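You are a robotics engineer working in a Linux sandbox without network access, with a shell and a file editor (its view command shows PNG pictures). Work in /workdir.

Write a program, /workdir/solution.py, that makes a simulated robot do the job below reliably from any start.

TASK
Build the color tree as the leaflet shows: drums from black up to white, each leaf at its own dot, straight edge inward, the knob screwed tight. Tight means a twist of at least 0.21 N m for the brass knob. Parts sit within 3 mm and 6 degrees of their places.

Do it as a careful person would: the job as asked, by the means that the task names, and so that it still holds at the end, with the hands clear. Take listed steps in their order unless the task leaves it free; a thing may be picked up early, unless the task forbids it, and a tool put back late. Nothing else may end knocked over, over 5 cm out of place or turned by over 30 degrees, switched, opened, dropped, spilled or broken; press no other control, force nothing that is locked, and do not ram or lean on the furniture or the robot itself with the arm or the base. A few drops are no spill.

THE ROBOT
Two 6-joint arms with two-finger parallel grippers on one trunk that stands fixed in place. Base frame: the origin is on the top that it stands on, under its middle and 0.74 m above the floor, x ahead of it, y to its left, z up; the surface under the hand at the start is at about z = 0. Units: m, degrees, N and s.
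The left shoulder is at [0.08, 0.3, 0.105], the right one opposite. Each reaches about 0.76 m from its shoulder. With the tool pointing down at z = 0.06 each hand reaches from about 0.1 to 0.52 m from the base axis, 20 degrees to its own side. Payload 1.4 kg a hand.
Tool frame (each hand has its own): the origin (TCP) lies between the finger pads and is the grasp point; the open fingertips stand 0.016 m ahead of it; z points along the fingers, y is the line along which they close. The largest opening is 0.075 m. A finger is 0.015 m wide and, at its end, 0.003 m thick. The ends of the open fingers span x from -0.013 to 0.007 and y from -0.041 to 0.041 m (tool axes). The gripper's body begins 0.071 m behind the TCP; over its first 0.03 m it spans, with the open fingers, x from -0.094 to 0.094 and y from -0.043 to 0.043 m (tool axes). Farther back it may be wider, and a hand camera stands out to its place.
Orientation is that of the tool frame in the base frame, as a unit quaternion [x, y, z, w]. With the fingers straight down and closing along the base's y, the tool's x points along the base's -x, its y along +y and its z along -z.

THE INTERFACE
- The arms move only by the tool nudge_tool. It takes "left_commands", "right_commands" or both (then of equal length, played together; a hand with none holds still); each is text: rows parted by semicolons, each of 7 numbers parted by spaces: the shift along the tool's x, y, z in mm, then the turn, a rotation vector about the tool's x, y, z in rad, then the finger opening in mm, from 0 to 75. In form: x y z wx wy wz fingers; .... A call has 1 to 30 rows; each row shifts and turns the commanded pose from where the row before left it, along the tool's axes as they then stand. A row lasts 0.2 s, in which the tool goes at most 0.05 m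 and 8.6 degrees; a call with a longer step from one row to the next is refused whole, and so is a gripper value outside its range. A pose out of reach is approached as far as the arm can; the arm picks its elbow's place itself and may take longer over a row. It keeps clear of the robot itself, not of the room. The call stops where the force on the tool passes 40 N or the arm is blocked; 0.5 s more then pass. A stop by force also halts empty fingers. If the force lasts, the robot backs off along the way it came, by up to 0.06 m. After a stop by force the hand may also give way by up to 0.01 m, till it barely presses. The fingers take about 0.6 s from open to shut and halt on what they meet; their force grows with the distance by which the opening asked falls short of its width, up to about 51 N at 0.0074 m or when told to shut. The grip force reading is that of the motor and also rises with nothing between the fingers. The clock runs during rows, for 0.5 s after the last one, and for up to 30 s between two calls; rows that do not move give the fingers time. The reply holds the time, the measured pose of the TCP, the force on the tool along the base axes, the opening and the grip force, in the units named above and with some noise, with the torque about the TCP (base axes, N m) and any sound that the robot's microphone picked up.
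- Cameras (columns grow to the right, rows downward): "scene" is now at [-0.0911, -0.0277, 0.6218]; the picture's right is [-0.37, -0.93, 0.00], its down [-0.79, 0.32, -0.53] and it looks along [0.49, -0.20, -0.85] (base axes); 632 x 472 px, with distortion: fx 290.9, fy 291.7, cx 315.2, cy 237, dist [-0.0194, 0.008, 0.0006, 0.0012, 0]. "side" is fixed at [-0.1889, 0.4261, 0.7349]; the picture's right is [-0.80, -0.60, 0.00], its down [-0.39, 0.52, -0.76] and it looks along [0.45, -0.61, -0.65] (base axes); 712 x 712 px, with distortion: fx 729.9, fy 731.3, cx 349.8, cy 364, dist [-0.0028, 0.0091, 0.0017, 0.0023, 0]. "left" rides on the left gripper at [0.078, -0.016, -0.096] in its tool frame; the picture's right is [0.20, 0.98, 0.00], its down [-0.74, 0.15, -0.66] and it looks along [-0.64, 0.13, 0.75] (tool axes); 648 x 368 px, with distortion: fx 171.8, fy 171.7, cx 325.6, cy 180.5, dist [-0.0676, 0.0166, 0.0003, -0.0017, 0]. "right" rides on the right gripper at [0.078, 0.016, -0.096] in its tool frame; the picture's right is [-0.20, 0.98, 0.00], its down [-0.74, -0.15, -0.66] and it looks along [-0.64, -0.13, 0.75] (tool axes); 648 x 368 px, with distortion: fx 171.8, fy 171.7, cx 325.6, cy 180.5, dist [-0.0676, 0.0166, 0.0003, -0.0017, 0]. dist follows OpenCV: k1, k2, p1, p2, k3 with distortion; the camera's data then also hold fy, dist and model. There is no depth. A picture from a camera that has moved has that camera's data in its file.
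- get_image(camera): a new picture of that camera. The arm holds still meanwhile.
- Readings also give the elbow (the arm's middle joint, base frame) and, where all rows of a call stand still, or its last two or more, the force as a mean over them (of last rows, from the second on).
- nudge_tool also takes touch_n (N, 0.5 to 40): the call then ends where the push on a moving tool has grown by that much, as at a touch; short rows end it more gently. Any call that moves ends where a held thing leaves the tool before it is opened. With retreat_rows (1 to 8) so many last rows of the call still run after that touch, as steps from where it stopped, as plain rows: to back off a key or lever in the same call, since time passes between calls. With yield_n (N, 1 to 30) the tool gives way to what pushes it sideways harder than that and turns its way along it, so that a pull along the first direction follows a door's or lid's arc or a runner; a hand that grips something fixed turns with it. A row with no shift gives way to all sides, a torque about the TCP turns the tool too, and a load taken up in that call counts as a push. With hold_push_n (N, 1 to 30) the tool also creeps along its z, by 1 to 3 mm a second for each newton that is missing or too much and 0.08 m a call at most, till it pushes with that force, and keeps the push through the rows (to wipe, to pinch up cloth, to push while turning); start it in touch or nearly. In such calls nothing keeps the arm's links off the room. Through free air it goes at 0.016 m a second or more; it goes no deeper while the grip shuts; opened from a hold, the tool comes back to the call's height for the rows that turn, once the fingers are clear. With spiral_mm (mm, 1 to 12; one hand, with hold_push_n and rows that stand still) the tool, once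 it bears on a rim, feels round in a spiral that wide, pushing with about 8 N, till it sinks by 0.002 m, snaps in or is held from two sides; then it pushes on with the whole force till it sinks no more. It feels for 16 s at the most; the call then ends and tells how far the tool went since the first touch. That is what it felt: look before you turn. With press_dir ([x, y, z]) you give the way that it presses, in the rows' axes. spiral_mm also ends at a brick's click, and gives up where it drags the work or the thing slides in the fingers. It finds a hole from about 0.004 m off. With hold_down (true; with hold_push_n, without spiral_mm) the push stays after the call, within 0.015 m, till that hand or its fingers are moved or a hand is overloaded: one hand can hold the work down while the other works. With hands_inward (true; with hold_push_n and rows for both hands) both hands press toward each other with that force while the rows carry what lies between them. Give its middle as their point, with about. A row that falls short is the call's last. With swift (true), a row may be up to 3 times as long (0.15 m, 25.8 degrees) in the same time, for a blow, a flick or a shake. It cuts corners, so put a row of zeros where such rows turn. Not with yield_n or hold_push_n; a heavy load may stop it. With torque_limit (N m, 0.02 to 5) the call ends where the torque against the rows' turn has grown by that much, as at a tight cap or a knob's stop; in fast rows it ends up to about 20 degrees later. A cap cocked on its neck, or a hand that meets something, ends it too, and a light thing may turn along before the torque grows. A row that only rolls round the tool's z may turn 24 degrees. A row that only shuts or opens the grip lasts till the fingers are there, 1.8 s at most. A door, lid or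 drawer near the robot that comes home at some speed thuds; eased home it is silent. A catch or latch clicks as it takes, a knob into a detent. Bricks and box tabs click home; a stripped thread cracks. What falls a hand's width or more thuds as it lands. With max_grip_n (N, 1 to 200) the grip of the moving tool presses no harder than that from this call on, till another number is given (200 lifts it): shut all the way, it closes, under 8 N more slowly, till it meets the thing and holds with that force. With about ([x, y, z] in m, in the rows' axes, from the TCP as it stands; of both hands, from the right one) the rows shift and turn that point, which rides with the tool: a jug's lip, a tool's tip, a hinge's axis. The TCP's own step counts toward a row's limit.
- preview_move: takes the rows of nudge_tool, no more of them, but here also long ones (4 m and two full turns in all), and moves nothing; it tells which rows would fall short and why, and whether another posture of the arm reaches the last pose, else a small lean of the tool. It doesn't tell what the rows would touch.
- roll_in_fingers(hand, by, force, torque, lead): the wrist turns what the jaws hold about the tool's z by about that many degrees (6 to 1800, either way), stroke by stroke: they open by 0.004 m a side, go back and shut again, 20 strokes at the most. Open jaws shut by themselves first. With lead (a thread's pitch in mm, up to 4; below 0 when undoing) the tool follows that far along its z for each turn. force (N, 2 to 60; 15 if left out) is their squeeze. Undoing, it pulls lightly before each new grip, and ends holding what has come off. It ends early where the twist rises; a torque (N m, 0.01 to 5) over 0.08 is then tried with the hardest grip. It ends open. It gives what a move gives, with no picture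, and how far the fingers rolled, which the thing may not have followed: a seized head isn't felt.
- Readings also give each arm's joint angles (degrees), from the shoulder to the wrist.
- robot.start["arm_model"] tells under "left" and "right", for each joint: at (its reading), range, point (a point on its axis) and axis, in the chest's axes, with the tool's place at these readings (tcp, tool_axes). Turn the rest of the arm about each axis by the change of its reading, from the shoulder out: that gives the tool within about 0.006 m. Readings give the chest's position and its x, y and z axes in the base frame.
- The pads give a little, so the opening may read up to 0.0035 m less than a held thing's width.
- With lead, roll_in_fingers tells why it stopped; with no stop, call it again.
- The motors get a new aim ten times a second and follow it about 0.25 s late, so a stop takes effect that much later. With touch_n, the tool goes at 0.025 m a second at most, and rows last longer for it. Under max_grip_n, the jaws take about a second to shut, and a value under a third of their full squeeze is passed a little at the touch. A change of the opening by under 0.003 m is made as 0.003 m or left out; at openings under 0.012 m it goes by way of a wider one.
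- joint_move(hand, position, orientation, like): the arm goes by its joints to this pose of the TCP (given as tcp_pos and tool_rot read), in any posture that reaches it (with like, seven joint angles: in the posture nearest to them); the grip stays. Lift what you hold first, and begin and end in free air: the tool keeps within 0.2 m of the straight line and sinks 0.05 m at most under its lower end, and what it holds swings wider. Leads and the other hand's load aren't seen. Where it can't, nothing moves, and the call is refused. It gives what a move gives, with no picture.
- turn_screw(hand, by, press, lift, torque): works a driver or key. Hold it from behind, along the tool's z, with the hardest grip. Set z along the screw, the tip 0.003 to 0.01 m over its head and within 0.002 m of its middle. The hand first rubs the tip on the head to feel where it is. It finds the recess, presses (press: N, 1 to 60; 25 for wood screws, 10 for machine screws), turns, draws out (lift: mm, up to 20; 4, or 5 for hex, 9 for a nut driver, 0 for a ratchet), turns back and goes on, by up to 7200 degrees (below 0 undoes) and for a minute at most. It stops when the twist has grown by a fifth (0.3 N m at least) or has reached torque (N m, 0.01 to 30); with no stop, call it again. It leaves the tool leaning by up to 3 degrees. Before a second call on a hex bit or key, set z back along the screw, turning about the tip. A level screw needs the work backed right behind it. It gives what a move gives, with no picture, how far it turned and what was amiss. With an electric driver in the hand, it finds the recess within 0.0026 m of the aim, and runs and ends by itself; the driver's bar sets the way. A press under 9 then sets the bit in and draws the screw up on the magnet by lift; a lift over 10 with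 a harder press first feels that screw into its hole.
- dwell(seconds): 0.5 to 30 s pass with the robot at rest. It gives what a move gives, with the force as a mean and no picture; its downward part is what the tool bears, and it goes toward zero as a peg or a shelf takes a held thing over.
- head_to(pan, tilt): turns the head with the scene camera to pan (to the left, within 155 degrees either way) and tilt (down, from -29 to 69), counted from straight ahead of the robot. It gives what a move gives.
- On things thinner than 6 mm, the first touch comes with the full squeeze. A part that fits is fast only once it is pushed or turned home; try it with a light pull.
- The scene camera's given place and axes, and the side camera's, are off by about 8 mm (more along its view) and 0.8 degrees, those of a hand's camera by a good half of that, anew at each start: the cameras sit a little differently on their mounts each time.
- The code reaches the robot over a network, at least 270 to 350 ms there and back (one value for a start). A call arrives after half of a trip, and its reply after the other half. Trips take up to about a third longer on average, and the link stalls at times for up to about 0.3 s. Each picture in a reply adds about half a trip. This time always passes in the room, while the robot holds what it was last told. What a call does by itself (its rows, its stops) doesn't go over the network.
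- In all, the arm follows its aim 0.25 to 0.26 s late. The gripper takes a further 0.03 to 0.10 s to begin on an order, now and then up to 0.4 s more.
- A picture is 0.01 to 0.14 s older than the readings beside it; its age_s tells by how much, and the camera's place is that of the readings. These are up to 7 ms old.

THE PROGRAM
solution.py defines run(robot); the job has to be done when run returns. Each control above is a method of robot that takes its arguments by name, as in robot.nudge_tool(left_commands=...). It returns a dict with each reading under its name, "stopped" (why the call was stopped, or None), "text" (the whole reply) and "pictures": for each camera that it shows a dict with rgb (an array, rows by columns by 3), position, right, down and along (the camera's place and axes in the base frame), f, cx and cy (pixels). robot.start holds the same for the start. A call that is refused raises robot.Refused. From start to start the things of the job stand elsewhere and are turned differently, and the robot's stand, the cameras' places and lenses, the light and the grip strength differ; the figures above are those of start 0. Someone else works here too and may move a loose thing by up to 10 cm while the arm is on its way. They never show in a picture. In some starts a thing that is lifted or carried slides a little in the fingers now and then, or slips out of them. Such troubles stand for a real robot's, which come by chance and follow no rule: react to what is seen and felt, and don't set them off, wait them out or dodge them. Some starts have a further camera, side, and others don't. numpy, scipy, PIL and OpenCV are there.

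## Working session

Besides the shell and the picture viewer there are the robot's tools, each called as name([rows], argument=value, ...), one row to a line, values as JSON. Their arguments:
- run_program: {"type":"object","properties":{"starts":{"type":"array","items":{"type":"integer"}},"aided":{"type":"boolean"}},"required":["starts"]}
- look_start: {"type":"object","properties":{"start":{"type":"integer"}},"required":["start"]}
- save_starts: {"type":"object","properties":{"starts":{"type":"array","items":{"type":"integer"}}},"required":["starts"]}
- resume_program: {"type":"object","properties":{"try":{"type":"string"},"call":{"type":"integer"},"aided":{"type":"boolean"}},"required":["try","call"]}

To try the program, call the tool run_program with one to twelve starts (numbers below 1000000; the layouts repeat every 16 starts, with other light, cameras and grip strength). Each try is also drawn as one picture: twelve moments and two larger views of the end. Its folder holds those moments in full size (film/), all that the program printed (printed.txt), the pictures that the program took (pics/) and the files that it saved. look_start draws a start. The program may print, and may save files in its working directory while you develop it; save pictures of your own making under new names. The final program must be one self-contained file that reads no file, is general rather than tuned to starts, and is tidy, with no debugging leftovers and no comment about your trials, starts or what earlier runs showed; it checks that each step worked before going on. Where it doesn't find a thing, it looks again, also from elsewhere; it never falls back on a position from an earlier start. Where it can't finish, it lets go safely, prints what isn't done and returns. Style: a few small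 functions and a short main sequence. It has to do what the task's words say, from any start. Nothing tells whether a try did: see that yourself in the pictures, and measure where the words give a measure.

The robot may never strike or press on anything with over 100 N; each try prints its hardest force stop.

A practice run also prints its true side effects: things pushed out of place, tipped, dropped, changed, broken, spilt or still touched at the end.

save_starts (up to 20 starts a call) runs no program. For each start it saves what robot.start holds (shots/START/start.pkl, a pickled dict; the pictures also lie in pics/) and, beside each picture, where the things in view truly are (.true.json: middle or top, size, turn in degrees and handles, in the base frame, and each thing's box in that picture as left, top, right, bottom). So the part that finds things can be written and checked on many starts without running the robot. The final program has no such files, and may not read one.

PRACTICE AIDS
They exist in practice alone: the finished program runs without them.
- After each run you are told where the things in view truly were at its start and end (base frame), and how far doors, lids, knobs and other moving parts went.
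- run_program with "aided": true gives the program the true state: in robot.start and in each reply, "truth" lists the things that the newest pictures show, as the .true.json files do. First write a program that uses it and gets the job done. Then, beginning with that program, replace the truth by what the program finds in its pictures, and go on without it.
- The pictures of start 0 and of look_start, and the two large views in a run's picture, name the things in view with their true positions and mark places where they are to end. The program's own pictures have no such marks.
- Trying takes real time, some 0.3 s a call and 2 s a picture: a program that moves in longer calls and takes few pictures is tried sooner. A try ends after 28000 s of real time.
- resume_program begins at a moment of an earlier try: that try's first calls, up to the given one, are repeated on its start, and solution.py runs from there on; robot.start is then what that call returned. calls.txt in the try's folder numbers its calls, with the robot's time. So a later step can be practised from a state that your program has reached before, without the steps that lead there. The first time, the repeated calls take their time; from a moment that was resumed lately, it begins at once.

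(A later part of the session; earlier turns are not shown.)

```bash
cd /workdir; cat src/e_belief* src/f_world* src/g_motion* | head -420
```

```text
# ---------------------------------------------------------------- what is known, and how well

def shifted(value, change):
    return value @ motion(change) if value.ndim == 2 else value + change


class Belief:
    """Named poses and offsets with one joint covariance: an extended Kalman filter."""

    def __init__(self):
        self.values, self.rows, self.cov = {}, {}, np.zeros((0, 0))

    def put(self, name, value, cov):
        if name not in self.rows:
            self.rows[name] = len(self.cov) + np.arange(len(cov))
            self.cov = np.pad(self.cov, (0, len(cov)))
        self.values[name] = value
        self.loosen(name, cov, keep=0)

    def loosen(self, name, cov, keep=1.0):
        rows = self.rows[name]
        self.cov[rows] *= np.reshape(keep, (-1, 1))
        self.cov[:, rows] *= keep
        self.cov[np.ix_(rows, rows)] += cov

    def slope(self, function):
        """The pose that a function makes of the values, and its change with each of them."""
        used = set()
        base = function(lambda name: used.add(name) or self.values[name])
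        slope = np.zeros((6, len(self.cov)))
        for name in used:
            varied = self.values | {name: shifted(self.values[name], 1e-6 * np.eye(len(self.rows[name])))}
            slope[:, self.rows[name]] = vector(inv(base) @ function(varied.get)).T / 1e-6
        return base, slope

    def doubt(self, function):
        slope = self.slope(function)[1]
        return slope @ self.cov @ slope.T

    def redefine(self, name, function):
        self.values[name], slope = self.slope(function)
        change = np.eye(len(self.cov))
        change[self.rows[name]] = slope
        self.cov = change @ self.cov @ change.T

    def observe(self, function, fit, noise):
        """Takes in a measurement of the function's pose."""
        before, change = self.values, np.zeros(len(self.cov))
        for _ in range(2):
            expected, slope = self.slope(function)
            share = self.cov @ slope.T @ inv(np.eye(6) + fit.information @ (slope @ self.cov @ slope.T + noise))
            change = share @ (fit.information @ (vector(inv(expected) @ fit.seen) + slope @ change) + fit.pull)
            self.values = {name: shifted(value, change[self.rows[name]]) for name, value in before.items()}
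        self.cov -= share @ fit.information @ slope @ self.cov
        self.cov = (self.cov + self.cov.T) / 2


class Trouble(Exception):
    """A step that did not work."""


class Defeat(Exception):
    """A step that is not worth trying again."""


class World:
    """The robot, the things found so far, and what each of them is fixed to."""

    def __init__(self, robot):
        self.robot, self.belief, self.parent, self.shade = robot, Belief(), {}, {}
        self.fences, self.chance = [], np.random.default_rng(0)
        self.home, self.weight, self.camera = None, 10, "scene"
        self.arms = {side: Arm(self, side) for side in SIDE}
        self.add("head", View(robot.start["pictures"]["scene"]).given, spread(0, 0))
        self.add("scene eye", np.eye(4), spread([5, 5, 9], .6), "head")

    def add(self, name, local, cov, parent=None):
        self.belief.put(name, local, cov)
        self.parent[name] = parent

    def known(self, name):
        return name in (None, *SIDE) or name in self.parent and self.known(self.parent[name])

    def forget(self, name):
        """Gives up a thing's place; the arms keep off the spot where it stood till it is found again."""
        if not self.parent[name]:
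            self.fences += [solid for part in [name, *self.on(name)] for solid in KIT[part].solids(self.where(part))]
        del self.parent[name]

    def swap(self, a, b):
        for table in (self.belief.values, self.belief.rows, self.parent):
            table[a], table[b] = table[b], table[a]

    def where(self, name, get=None):
        get = get or self.belief.values.get
        if name in self.arms:
            return self.arms[name].tool(get)
        return self.where(self.parent[name], get) @ get(name) if self.parent[name] else get(name)

    def between(self, frame, name):
        """The function that gives a thing's pose in another's frame."""
        return lambda get=None: (inv(self.where(frame, get)) if frame else np.eye(4)) @ self.where(name, get)

    def fasten(self, name, parent, doubt):
        self.belief.redefine(name, self.between(parent, name))
        self.belief.loosen(name, doubt)
        self.parent[name] = parent

    def solids(self, without=()):
        standing = [name for name in KIT if self.known(name) and name not in without]
        return HEAD_POLE + [solid for name in standing for solid in KIT[name].solids(self.where(name))]

    def on(self, parent):
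        return [name for name in KIT if self.parent.get(name) == parent]

    def fence_in(self):
        """Keeps the arms high wherever they go beyond the stretch of the table that holds the kit."""
        across = [place(self.where(name))[1] for name in KIT if self.known(name)]
        left, right = max(*across, .3) + .13, min(*across, -.3) - .13
        self.fences = [block((-1, left, 0), (1, 2, .22)), block((-1, -2, 0), (1, right, .22))]

    def look(self, camera):
        reply = self.robot.get_image(camera=camera)
        view = View(reply["pictures"][camera])
        view.camera = camera
        if camera == "scene":
            self.belief.values["head"] = view.given
        else:
            self.arms[camera].arrive(view.given @ inv(self.arms[camera].mount))
            self.arms[camera].mask(view)
        view.pose = self.where(camera + " eye")
        view.white = np.median(view.tones(pose(self.open_spots(view, .03)), [np.zeros(3)]), (0, 1))
        self.camera = camera
        debug_look(self, view, reply)  #DBG
        return view

    def hidden(self, view, points, without=()):
        bodies = [arm.body() for side, arm in self.arms.items() if side != view.camera]
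        centres, radii = (np.concatenate(part) for part in zip(*bodies))
        return shadowed(place(view.pose), points, self.solids(without), centres, radii)

    def open_spots(self, view, step, height=0.0):
        """The free spots of the table within reach over which the view shows a point at that height."""
        spots = place(flat(*grid(np.arange(-.12, .6, step), np.arange(-.8, .8, step))))
        spots = spots[np.min([length(spots - arm_base(side)) for side in SIDE], 0) < .62]
        spots = spots[view.colours(spots + height * Z)[1]]
        spots = spots[distance(spots, self.solids()) > .012]
        return spots[~self.hidden(view, spots + height * Z)]

    def outline(self, view, name, where):
        outline = KIT[name].outline(apply(inv(where), place(view.pose)))
        return outline[~self.hidden(view, apply(where, outline[:, :3] + .0005 * Z), [name])]

    def measure(self, view, name, outline, noise, least):
        """Fits an outline where the thing is expected and, if it matches well enough, learns from it."""
        seen = self.between(view.camera + " eye", name)
        view.pose = self.where(view.camera + " eye")
        fit = view.fit(outline, self.where(name), 2 * (self.belief.doubt(seen) + noise))
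        fit.good = fit.match > least and fit.count >= 15
        debug_fit(self, view, name, fit, seen())  #DBG
        if fit.good:
            self.belief.observe(seen, fit, noise)
            view.pose = self.where(view.camera + " eye")
        return fit

    def sight(self, view, name, least=.25):
        noise = spread(.3, .1) if name == "foot" else spread(.6, .4)
        return self.measure(view, name, self.outline(view, name, self.where(name)), noise, least)

    def expect(self, view, name, least=.2):
        """Sights a thing that has to be there, with the parts on it, and forgets its place if it is not."""
        rounds = [part for part in STACK if self.parent.get(part) == name]
        leaves = [part for part in HUES if self.parent.get(part) == name]
        fits = [self.sight(view, name, least)] + [self.sight(view, part) for part in rounds[-1:] + leaves]
        note("expect", name, sum(fit.match * fit.count for fit in fits) / max(1, sum(fit.count for fit in fits)))  #DBG
        if sum((fit.match - least) * fit.count for fit in fits) <= 0:
            self.forget(name)
            raise Trouble("the %s is not where it was" % title(name))


# ---------------------------------------------------------------- moving an arm

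DRIFT = spread(.7, .17)
FRICTION = np.array([.35, .7, -.7, .7, .45, .35])
SETTLE = np.array([2.2, -2, 1.7, -1.4, 1.15, -.9, .65, -.4, 0])[:, None] * FRICTION
STIFFNESS = np.radians([80, 80, 80, 10, 10, 10])
REST = np.array([-20, -40, 85, 70, 90, 0.])


def read_pose(reply, side):
    return pose(reply[side + "_tcp_pos"], Rotation.from_quat(reply[side + "_tool_rot"]).as_matrix())


def blend(a, b, shares):
    """Poses on the straight way from a to b."""
    turned = Rotation.from_rotvec(np.outer(shares, vector(inv(a) @ b)[3:])).as_matrix()
    return pose(place(a) + np.outer(shares, place(b) - place(a)), a[:3, :3] @ turned)


def paces(a, b, step):
    """Shares of the way between two poses, so that no row goes or turns too far."""
    v = vector(inv(a) @ b)
    count = int(max(length(v[:3]) / step, length(v[3:]) / min(.11, step * 6))) + 1
    return np.arange(1, count + 1) / count


class Arm:
    """Angles are those of the motors; poses are true ones, as far as the belief knows the arm's errors."""

    def __init__(self, world, side):
        self.world, self.side, start = world, side, world.robot.start
        self.aim = self.read = read_pose(start, side)
        self.angles = joints(side, self.read)
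        self.mount = inv(self.read) @ View(start["pictures"][side]).given
        self.opening = self.width = start[side + "_gripper_width"]
        self.calibrated_at = []
        world.belief.put(side + " errors", np.r_[np.zeros(7), .1, .05, .4, .5, 0],
                         np.diag(np.r_[[2] * 6, 0, .1, .1, .2, .3, 0]) ** 2)
        world.belief.put(side, np.eye(4), DRIFT)
        world.add(side + " eye", self.mount, spread(4, .45), side)

    @property
    def load(self):
        return next((name for name in KIT if self.world.parent.get(name) == self.side), None)

    @property
    def other(self):
        return self.world.arms[OTHER[self.side]]

    def bent(self, angles, get=None):
        errors = (get or self.world.belief.values.get)(self.side + " errors")
        return angles + errors[..., :6] + errors[..., 6:] * weight_torques(self.side, angles)

    def tool(self, get=None):
        get = get or self.world.belief.values.get
        return links(self.side, self.bent(self.angles, get))[-1] @ get(self.side)

    def solve(self, poses):
        angles = joints(self.side, poses @ inv(self.world.belief.values[self.side]))
        return 2 * angles - self.bent(angles)

    def body(self, angles=None, opening=None, load=NO_BALLS):
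        angles = self.angles if angles is None else angles
        return body(self.side, self.bent(angles), 1000 * (self.width if opening is None else opening), load)

    def mask(self, view):
        back = inv(self.world.belief.values[self.side + " eye"])
        view.cover(apply(back, PALM), 2)
        for sign in (1, -1):
            for part in ([FINGER_TIP, FINGER_BACK[:3], FINGER_PAD[:3]], [FINGER_BACK[2:], FINGER_PAD[2:], FINGER_ROOT]):
                view.cover(apply(back, finger(np.vstack(part), self.width, sign)), 2)

    def arrive(self, read):
        """Takes in a new reading; what was learnt about the last place fades with the way gone."""
        moved = vector(inv(self.read) @ read)
        keep = np.exp(-length(moved[:3]) / .1 - length(moved[3:]) / .5)
        belief = self.world.belief
        belief.values[self.side] = motion(keep * vector(belief.values[self.side]))
        belief.loosen(self.side, (1 - keep ** 2) * DRIFT, keep)
        self.read, self.angles = read, joints(self.side, read)

    def hear(self, reply):
        for side, arm in self.world.arms.items():
            arm.arrive(read_pose(reply, side))
            arm.width = reply[side + "_gripper_width"]
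        self.reply = reply
        debug_reply(self, reply)  #DBG
        if reply["stopped"]:
            self.aim = self.read
        for arm in self.world.arms.values():
            if arm.load and arm.width < .0015:
                lost = arm.load
                self.world.forget(lost)
                raise Trouble("the %s slipped out of the fingers" % title(lost))

    def play(self, path, **options):
        """Runs through motor angles, one set a row; tells whether it got to the end."""
        poses = links(self.side, np.clip(path, *LIMITS.T))[-1]
        for part in np.split(poses, range(30, len(poses), 30)):
            steps = vector(inv(np.concatenate([[self.aim], part[:-1]])) @ part) * [1000, 1000, 1000, 1, 1, 1]
            rows = ";".join(" ".join(f"{v:.6f}" for v in (*step, min(1000 * self.opening, 75))) for step in steps)
            self.aim = part[-1]
            self.hear(self.world.robot.nudge_tool(**{self.side + "_commands": rows}, **options))
            if self.reply["stopped"]:
                return False
        return True

    def line(self, goal, step=.015):
        target = links(self.side, self.solve(goal))[-1]
        return joints(self.side, blend(self.aim, target, paces(self.aim, target, step)))

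    def finish(self, path, settle, trust=.003):
        """A fading wiggle at the end frees the joints from their friction, so the aim's own error shows."""
        done = self.play(np.vstack([path, path[-1] + SETTLE]) if settle else path)
        if done and settle and length(place(self.aim) - place(self.read)) < trust:
            self.aim = blend(self.aim, self.read, [.7])[0]
        return done

    def go(self, goal, settle=True, step=.015):
        """Goes straight to a pose and tells how far from it the tool came to rest."""
        self.finish(self.line(goal, step), settle)
        return length(place(self.tool()) - place(goal))

    def reach(self, goal):
        """Makes sure that the tool has got to a pose that it has just gone to."""
        if length(place(self.tool()) - place(goal)) > .0025 and self.go(goal) > .005:
            raise Trouble("the %s hand is held up" % self.side)

    def straining(self, poses, force, spot=np.zeros(3)):
        """The motor angles at which the soft joints put a force on a spot of the tool that is at the poses."""
        angles = self.solve(poses)
        return angles + torques(self.side, links(self.side, angles), apply(poses, spot), force) / STIFFNESS

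    def press(self, goal, force, spot=np.zeros(3), step=.004):
        target = links(self.side, self.straining(goal, force, spot))[-1]
        self.finish(joints(self.side, blend(self.aim, target, paces(self.aim, target, step))), True, trust=0)

    def grip(self, opening, force=200):
        self.opening = opening
        self.play([joints(self.side, self.aim)] * 4, max_grip_n=force)

    def clearance(self, angles, opening=None, load=None, without=(), other=None, over_table=999):
        """The least gap of the arm and its load to the things, the table, itself and the other arm."""
        if load is None:
            load = carried(self.load, self.world.belief.values[self.load]) if self.load else NO_BALLS
        centres, radii = self.body(angles, opening, load)
        gaps = distance(centres, self.world.solids([*without, self.load]) + self.world.fences)
        gaps = np.minimum(gaps, np.where(np.arange(len(radii)) < over_table, centres[..., 2], 1))
        own = ball_gap(centres[..., 13:, :], radii[13:], centres[..., :5, :], radii[:5])
        return np.min([(gaps - radii)[..., 2:].min(-1), own, ball_gap(centres, radii, *self.other.body(other))], 0)

    def ease(self, poses, opening, without=(), load=None):
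        """How comfortable poses are while the other arm rests: 1 is easy, and below 0 they won't do."""
        angles = self.solve(poses)
        score = np.minimum(slack(angles) - 2, 10) / 10
        fine = score > 0
        gaps = self.clearance(angles[fine], opening, load, without, other=REST, over_table=22)
        score[fine] = np.minimum(score[fine], (gaps - .004) / .02)
        return score

    def facing(self, spot):
        return bearing(spot - arm_base(self.side))

    def sweep(self, corners, step=.035):
        """Motor angles along straight stretches in joint space, with a halt at each corner."""
        path = []
        for a, b in zip(corners, corners[1:]):
            poses = links(self.side, np.linspace(a, b, 9))[-1]
            count = int(8 * np.max(np.linalg.norm(vector(inv(poses[:-1]) @ poses[1:]).reshape(8, 2, 3), axis=2)
                                   / [step, .125])) + 1
            path += [*np.linspace(a, b, count + 1)[1:], b]

    def route(self, goal, margin=.025):
        """The shortest clear way among a number that fold the arm more or less at both ends."""
        ends = np.array([joints(self.side, self.aim), goal])
        folded = np.c_[ends[:, :1], np.tile(REST[1:], (2, 1))]
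        share, scatter = self.world.chance.uniform(size=(2, 400, 2, 1))
        vias = ends + share * (folded - ends) + scatter * self.world.chance.normal(0, 12, (400, 2, 6))
        ways = [ends] + [np.vstack([ends[0], via, goal]) for via in vias[slack(vias).min(1) > 2]]
        ways.sort(key=lambda way: length(np.diff(way, axis=0) * [1, 1, 1, .5, .5, .3]).sum())
        opening = max(self.opening, self.width)
        spots, gaps = place(links(self.side, ends)[-1]), self.clearance(ends, opening)
        for way in ways:
            path = self.sweep(way, .02)
            away = length(place(links(self.side, path)[-1])[:, None] - spots)
            if (self.clearance(path, opening) > np.minimum((gaps - .003 + .2 * away).min(1), margin)).all():
                return way
        raise Trouble("no clear way for the %s arm" % self.side)

    def travel(self, goal, settle=True):
        """Goes through free air to a pose or to motor angles."""
        if not self.finish(self.sweep(self.route(self.solve(goal) if goal.ndim == 2 else goal)), settle, trust=.03):
            raise Trouble("the %s arm was stopped" % self.side)

    def rest(self, swing=0):
        angles = REST + [swing, 0, 0, 0, 0, 0]
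        if np.abs(self.angles - angles).max() > 4:
            self.travel(angles, settle=False)


def carried(name, local):
    balls = KIT[name].balls
    return np.c_[apply(local, balls[:, :3]), balls[:, 3]]


def ball_gap(centres, radii, others, other_radii):
    apart = length(centres[..., :, None, :] - others[..., None, :, :])
    return (apart - radii[:, None] - other_radii).min((-1, -2))
```

```bash
cd /workdir; cat src/h1* src/h2* | head -420
```

```text
# ---------------------------------------------------------------- finding the things in a picture

OBLIQUE_EYE = np.array([.4, 0, .6])


def scatter(tones):
    return np.abs(tones - np.median(tones, 1, keepdims=True)).sum(-1).mean(-1)


def tints(view, poses, points):
    """The two colour axes at a thing's points, with the grey table as white."""
    return (view.tones(poses, points) - view.white) * [0, 1, 1]


def warmth(view, poses, points):
    """From 0 to 1, how much the points have the colour of wood or brass."""
    tint, wood = tints(view, poses, points), unit(chroma(WOOD))
    return np.clip((tint @ wood - 1.5 * length(np.cross(tint, wood))) / .15, 0, 1)


def facing_eye(view, spots):
    return pose(spots, turn(Z, bearing(place(view.pose) - spots)))


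def combined(poses, changes):
    return (poses[:, None] @ changes).reshape(-1, 4, 4)


def foot_chances(world, view):
    """Poses of the foot and their scores: first by its rim, then by the dots that its leaves leave in sight."""
    poses = facing_eye(view, world.open_spots(view, .005, FOOT_TOP))
    rims = view.scan(Round(FOOT_RADIUS, FOOT_TOP, .001, 0, WOOD).outline(OBLIQUE_EYE), poses, .006)
    solids = [solid for name in world.on("foot") for solid in KIT[name].solids(world.belief.values[name])]
    poses = combined(poses[np.argsort(-rims)[:1]], flat(0, 0, np.arange(0, 360, 4)))
    shifts, dots = flat(*grid(*[np.arange(-.009, .01, .003)] * 2)), KIT["foot"].outline(None)[::2]
    scores = [view.scan(dots[~shadowed(apply(inv(where), place(view.pose)), dots[:, :3], solids)], where @ shifts, .004)
              for where in poses]
    return combined(poses, shifts), np.ravel(scores) + rims.max(initial=0) - .72


def leaflet_chances(world, view):
    poses = combined(pose(world.open_spots(view, .009)), flat(0, 0, np.arange(-24, 25, 4)))
    poses = poses[place(poses)[:, 0] > place(world.where("foot"))[0]]
    return poses, view.scan(KIT["leaflet"].outline(None), poses, .007) - .3


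def holder_chances(world, view):
    (deep, wide), top = Holder.half, Holder.height
    fronts = pose(world.open_spots(view, .004, top))
    fronts = fronts[warmth(view, fronts, [(0, -.005, top), (0, .005, top)]).min(1) > .5]
    poses = combined(fronts, flat(0, 0, np.arange(-60, 61, 3)) @ pose(X * (deep - .008)))
    poses = poses[warmth(view, poses, [(.009 - deep, y, top) for y in (-.08, -.04, .04, .08)]).mean(1) > .6]
    rim = np.vstack([line((-deep, -wide, 0), (-deep, wide, 0), -X, 8)]
                    + [line((-deep, side * wide, 0), (0, side * wide, 0), side * Y, 4) for side in (1, -1)])
    inner, outer = (np.array([warmth(view, poses, rim[:, :3] + way * rim[:, 6:9] + z * Z) for z in (0, top)])
                    for way in (-.005, .005))
    return poses, inner.mean((0, 2)) - outer.min(0).mean(1) - .68


def round_chances(world, view, name):
    """A drum is known by the dark hole in its plain top, the disc and the knob by their colour."""
    part = KIT[name]
    top = ring(Z * part.height, .6 * part.radius, 8)[:, :3]
    poses = facing_eye(view, world.open_spots(view, .003, part.height))
    if name in DRUMS:
        hole = ring(Z * part.height, .002, 4)[:, :3]
        mark = np.minimum(view.tones(poses, top)[..., 0].min(1) - view.tones(poses, hole)[..., 0].min(1), .7)
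    else:
        mark = .7 * warmth(view, poses, top).mean(1)
    poses, mark, outline = poses[mark > .1], mark[mark > .1], part.outline(OBLIQUE_EYE)
    around = outline[:32, :3] + .008 * outline[:32, 6:9]
    unrest = .5 * scatter(view.tones(poses, top)) + .4 * scatter(view.tones(poses, around) * [.3, 1, 1])
    return poses, view.scan(outline, poses, .0035) + .4 * mark - unrest - .4 * warmth(view, poses, around).mean(1) - .6


def chances(world, view, name):
    """Poses at which the view may show a thing, and their scores, which are above 0 where it does."""
    if isinstance(KIT[name], Round):
        return round_chances(world, view, name)
    return {"foot": foot_chances, "leaflet": leaflet_chances}.get(name, holder_chances)(world, view)


def adopt(world, view, name, where):
    """Believes that a thing stands where a picture shows it, as far as that camera's pose can be trusted."""
    seen = inv(view.pose) @ where

    def on_table(get):
        eye = world.where(view.camera + " eye", get)
        ray = place(eye @ pose(place(seen))) - place(eye)
        return pose(place(eye) - ray * place(eye)[..., 2:] / ray[..., 2:], turn(Z, yaw(eye @ seen)))

    world.add(name, where, spread(0, 0))
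    world.belief.redefine(name, on_table)
    world.belief.loosen(name, spread([3, 3, .2], [.1, .1, 0 if isinstance(KIT[name], Round) else 2.5]))
    world.sight(view, name, least=.15)
    if name == "foot":
        world.home = place(world.where(name))


def hue_votes(world, view):
    """For each place in the holders and each hue, how well the straight edge there shows that hue."""
    edge_points = line((0, 0, .02), (0, 0, .125), X, 20)[:, :3]
    leans, hues, votes = pose(turn=turn(X, np.arange(-6, 6.1, .5))), unit(chroma(list(HUES.values()))), []
    for holder, place_in_holder in LEAF_PLACES:
        stand = world.where(holder) @ place_in_holder
        shown = view.colours(apply(stand, edge_points))[1] & ~world.hidden(view, apply(stand, edge_points - .003 * X))
        tint = tints(view, stand @ leans, edge_points)[:, shown, None]
        likeness = (tint * hues).sum(-1) - length(np.cross(tint, hues))
        votes.append((np.maximum(likeness, 0) / (length(tint) + .15)).sum(1).max(0) / len(edge_points))
    return np.array(votes)


def name_leaves(world, votes):
    for hue, index in zip(HUES, linear_sum_assignment(-votes.T)[1]):
        holder, place_in_holder = LEAF_PLACES[index]
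        world.add(hue, place_in_holder, spread([1, .4, .5], [3, 1, .5]), holder)


def missing(world):
    return [name for name in KIT if name not in world.parent and name not in HUES]


def recognise(world, view):
    """Adopts the missing things that a picture shows; the drums' names follow their brightness."""
    for name in missing(world):
        poses, scores = chances(world, view, name)
        debug_chances(world, view, name, poses, scores)  #DBG
        if scores.max(initial=0) > 0:
            adopt(world, view, name, poses[scores.argmax()])
            if name in DRUMS:
                top = view.tones(world.where(name)[None], ring(Z * KIT[name].height, .011, 12)[:, :3])
                world.shade.setdefault(name, np.median(top[..., 0]) - view.white[0])
        elif name == "foot":
            return


# ---------------------------------------------------------------- looking and calibrating

def viewpoints(arm, spot, near, far, without=()):
    """Easy tool poses whose camera has a clear view of a spot."""
    uniform = arm.world.chance.uniform
    poses = tool(np.zeros(3), arm.facing(spot) + uniform(-60, 60, 800), uniform(10, 50, 800))
    rays = unit(np.c_[uniform(-.5, .5, 800), uniform(-.65, -.3, 800), np.ones(800)]) * uniform(near, far, (800, 1))
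    poses = pose(spot - place(poses @ arm.mount @ pose(rays))) @ poses
    poses = poses[(arm.ease(poses, arm.opening) > .6) & (place(poses)[:, 2] > .08)]
    poses = poses[arm.clearance(arm.solve(poses)) > .03]
    blocked = shadowed(spot, place(poses @ arm.mount), arm.world.solids(without))
    return poses[~blocked]


def fit_fingers(arm, view):
    view.free[2:-2, 2:-2] = 1
    return arm.world.measure(view, arm.side, finger_outline(arm.width), spread(.3, .05), .2).good


def calibrate(world, arm):
    """Learns the arm's errors from its fingers and from the foot's dots, seen from five different sides."""
    arm.other.rest()
    poses = viewpoints(arm, place(world.where("foot")) + Z * FOOT_TOP, .2, .3, ["foot"])
    angles, seen = arm.solve(poses), arm.calibrated_at
    while len(seen) < 5:
        best = np.argmax(length(angles[:, None] - seen).min(1) if seen else -length(angles - arm.angles))
        arm.opening = (.075, .03)[len(seen) % 2]
        arm.travel(poses[best])
        view = world.look(arm.side)
        world.expect(view, "foot", .25)
        fit_fingers(arm, view)
        seen.append(angles[best])


def scene_views(world):
    """Pictures of the whole table, with the arms and the head turned another way for each."""
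    for swing, pan in ((0, 0), (45, -20), (-45, 20)):
        for arm in world.arms.values():
            arm.rest(swing)
        world.robot.head_to(pan=pan, tilt=62)
        yield world.look("scene")


def hand_views(world):
    """Closer pictures of the table around each arm's base."""
    for heading in (0, -70, 70, 130):
        for arm in world.arms.values():
            spot = arm_base(arm.side) * [1, 1, 0] + turn(Z, -heading * SIDE[arm.side]) @ X * .15
            arm.other.rest()
            poses = viewpoints(arm, spot, .2, .35)
            if len(poses):
                arm.travel(poses[unit(place(poses @ arm.mount) - spot)[:, 2].argmax()])
                yield world.look(arm.side)


def search(world, names, views):
    """Looks through the views until the named things are found."""
    while set(names) & set(missing(world)):
        view = next(views, None)
        if view is None:
            raise Defeat("cannot find the " + ", ".join(title(name) for name in missing(world)))
        recognise(world, view)
    world.fence_in()


def views_nearest_first(world):
    return itertools.chain(map(world.look, {world.camera: 0, "scene": 0}), scene_views(world), hand_views(world))


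def sort_drums(world):
    """Gives the drums their names by their brightness."""
    for a, b in itertools.combinations(DRUMS, 2):
        if world.shade[a] > world.shade[b]:
            world.swap(a, b)
            world.shade[a], world.shade[b] = world.shade[b], world.shade[a]


def read_hues(world):
    """Names the leaves anew, from the scene camera and from a close look at each holder."""
    votes = hue_votes(world, next(scene_views(world)))
    for holder in HOLDERS:
        spot = apply(world.where(holder), (-.025, 0, .07))
        arm = min(world.arms.values(), key=lambda arm: length(spot - arm_base(arm.side)))
        arm.other.rest()
        poses = viewpoints(arm, spot, .15, .25, world.on(holder))
        if len(poses):
            arm.travel(poses[(unit(spot - place(poses @ arm.mount)) @ world.where(holder)[:3, 0]).argmax()])
            view = world.look(arm.side)
            if not world.sight(view, holder, least=.15).good:
                note("holder unseen", holder)  #DBG
                world.forget(holder)
                raise Trouble("the %s is not where it was" % holder)
            votes += 2 * hue_votes(world, view)
    note("votes", (votes * 100).round())  #DBG
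    name_leaves(world, votes)
```

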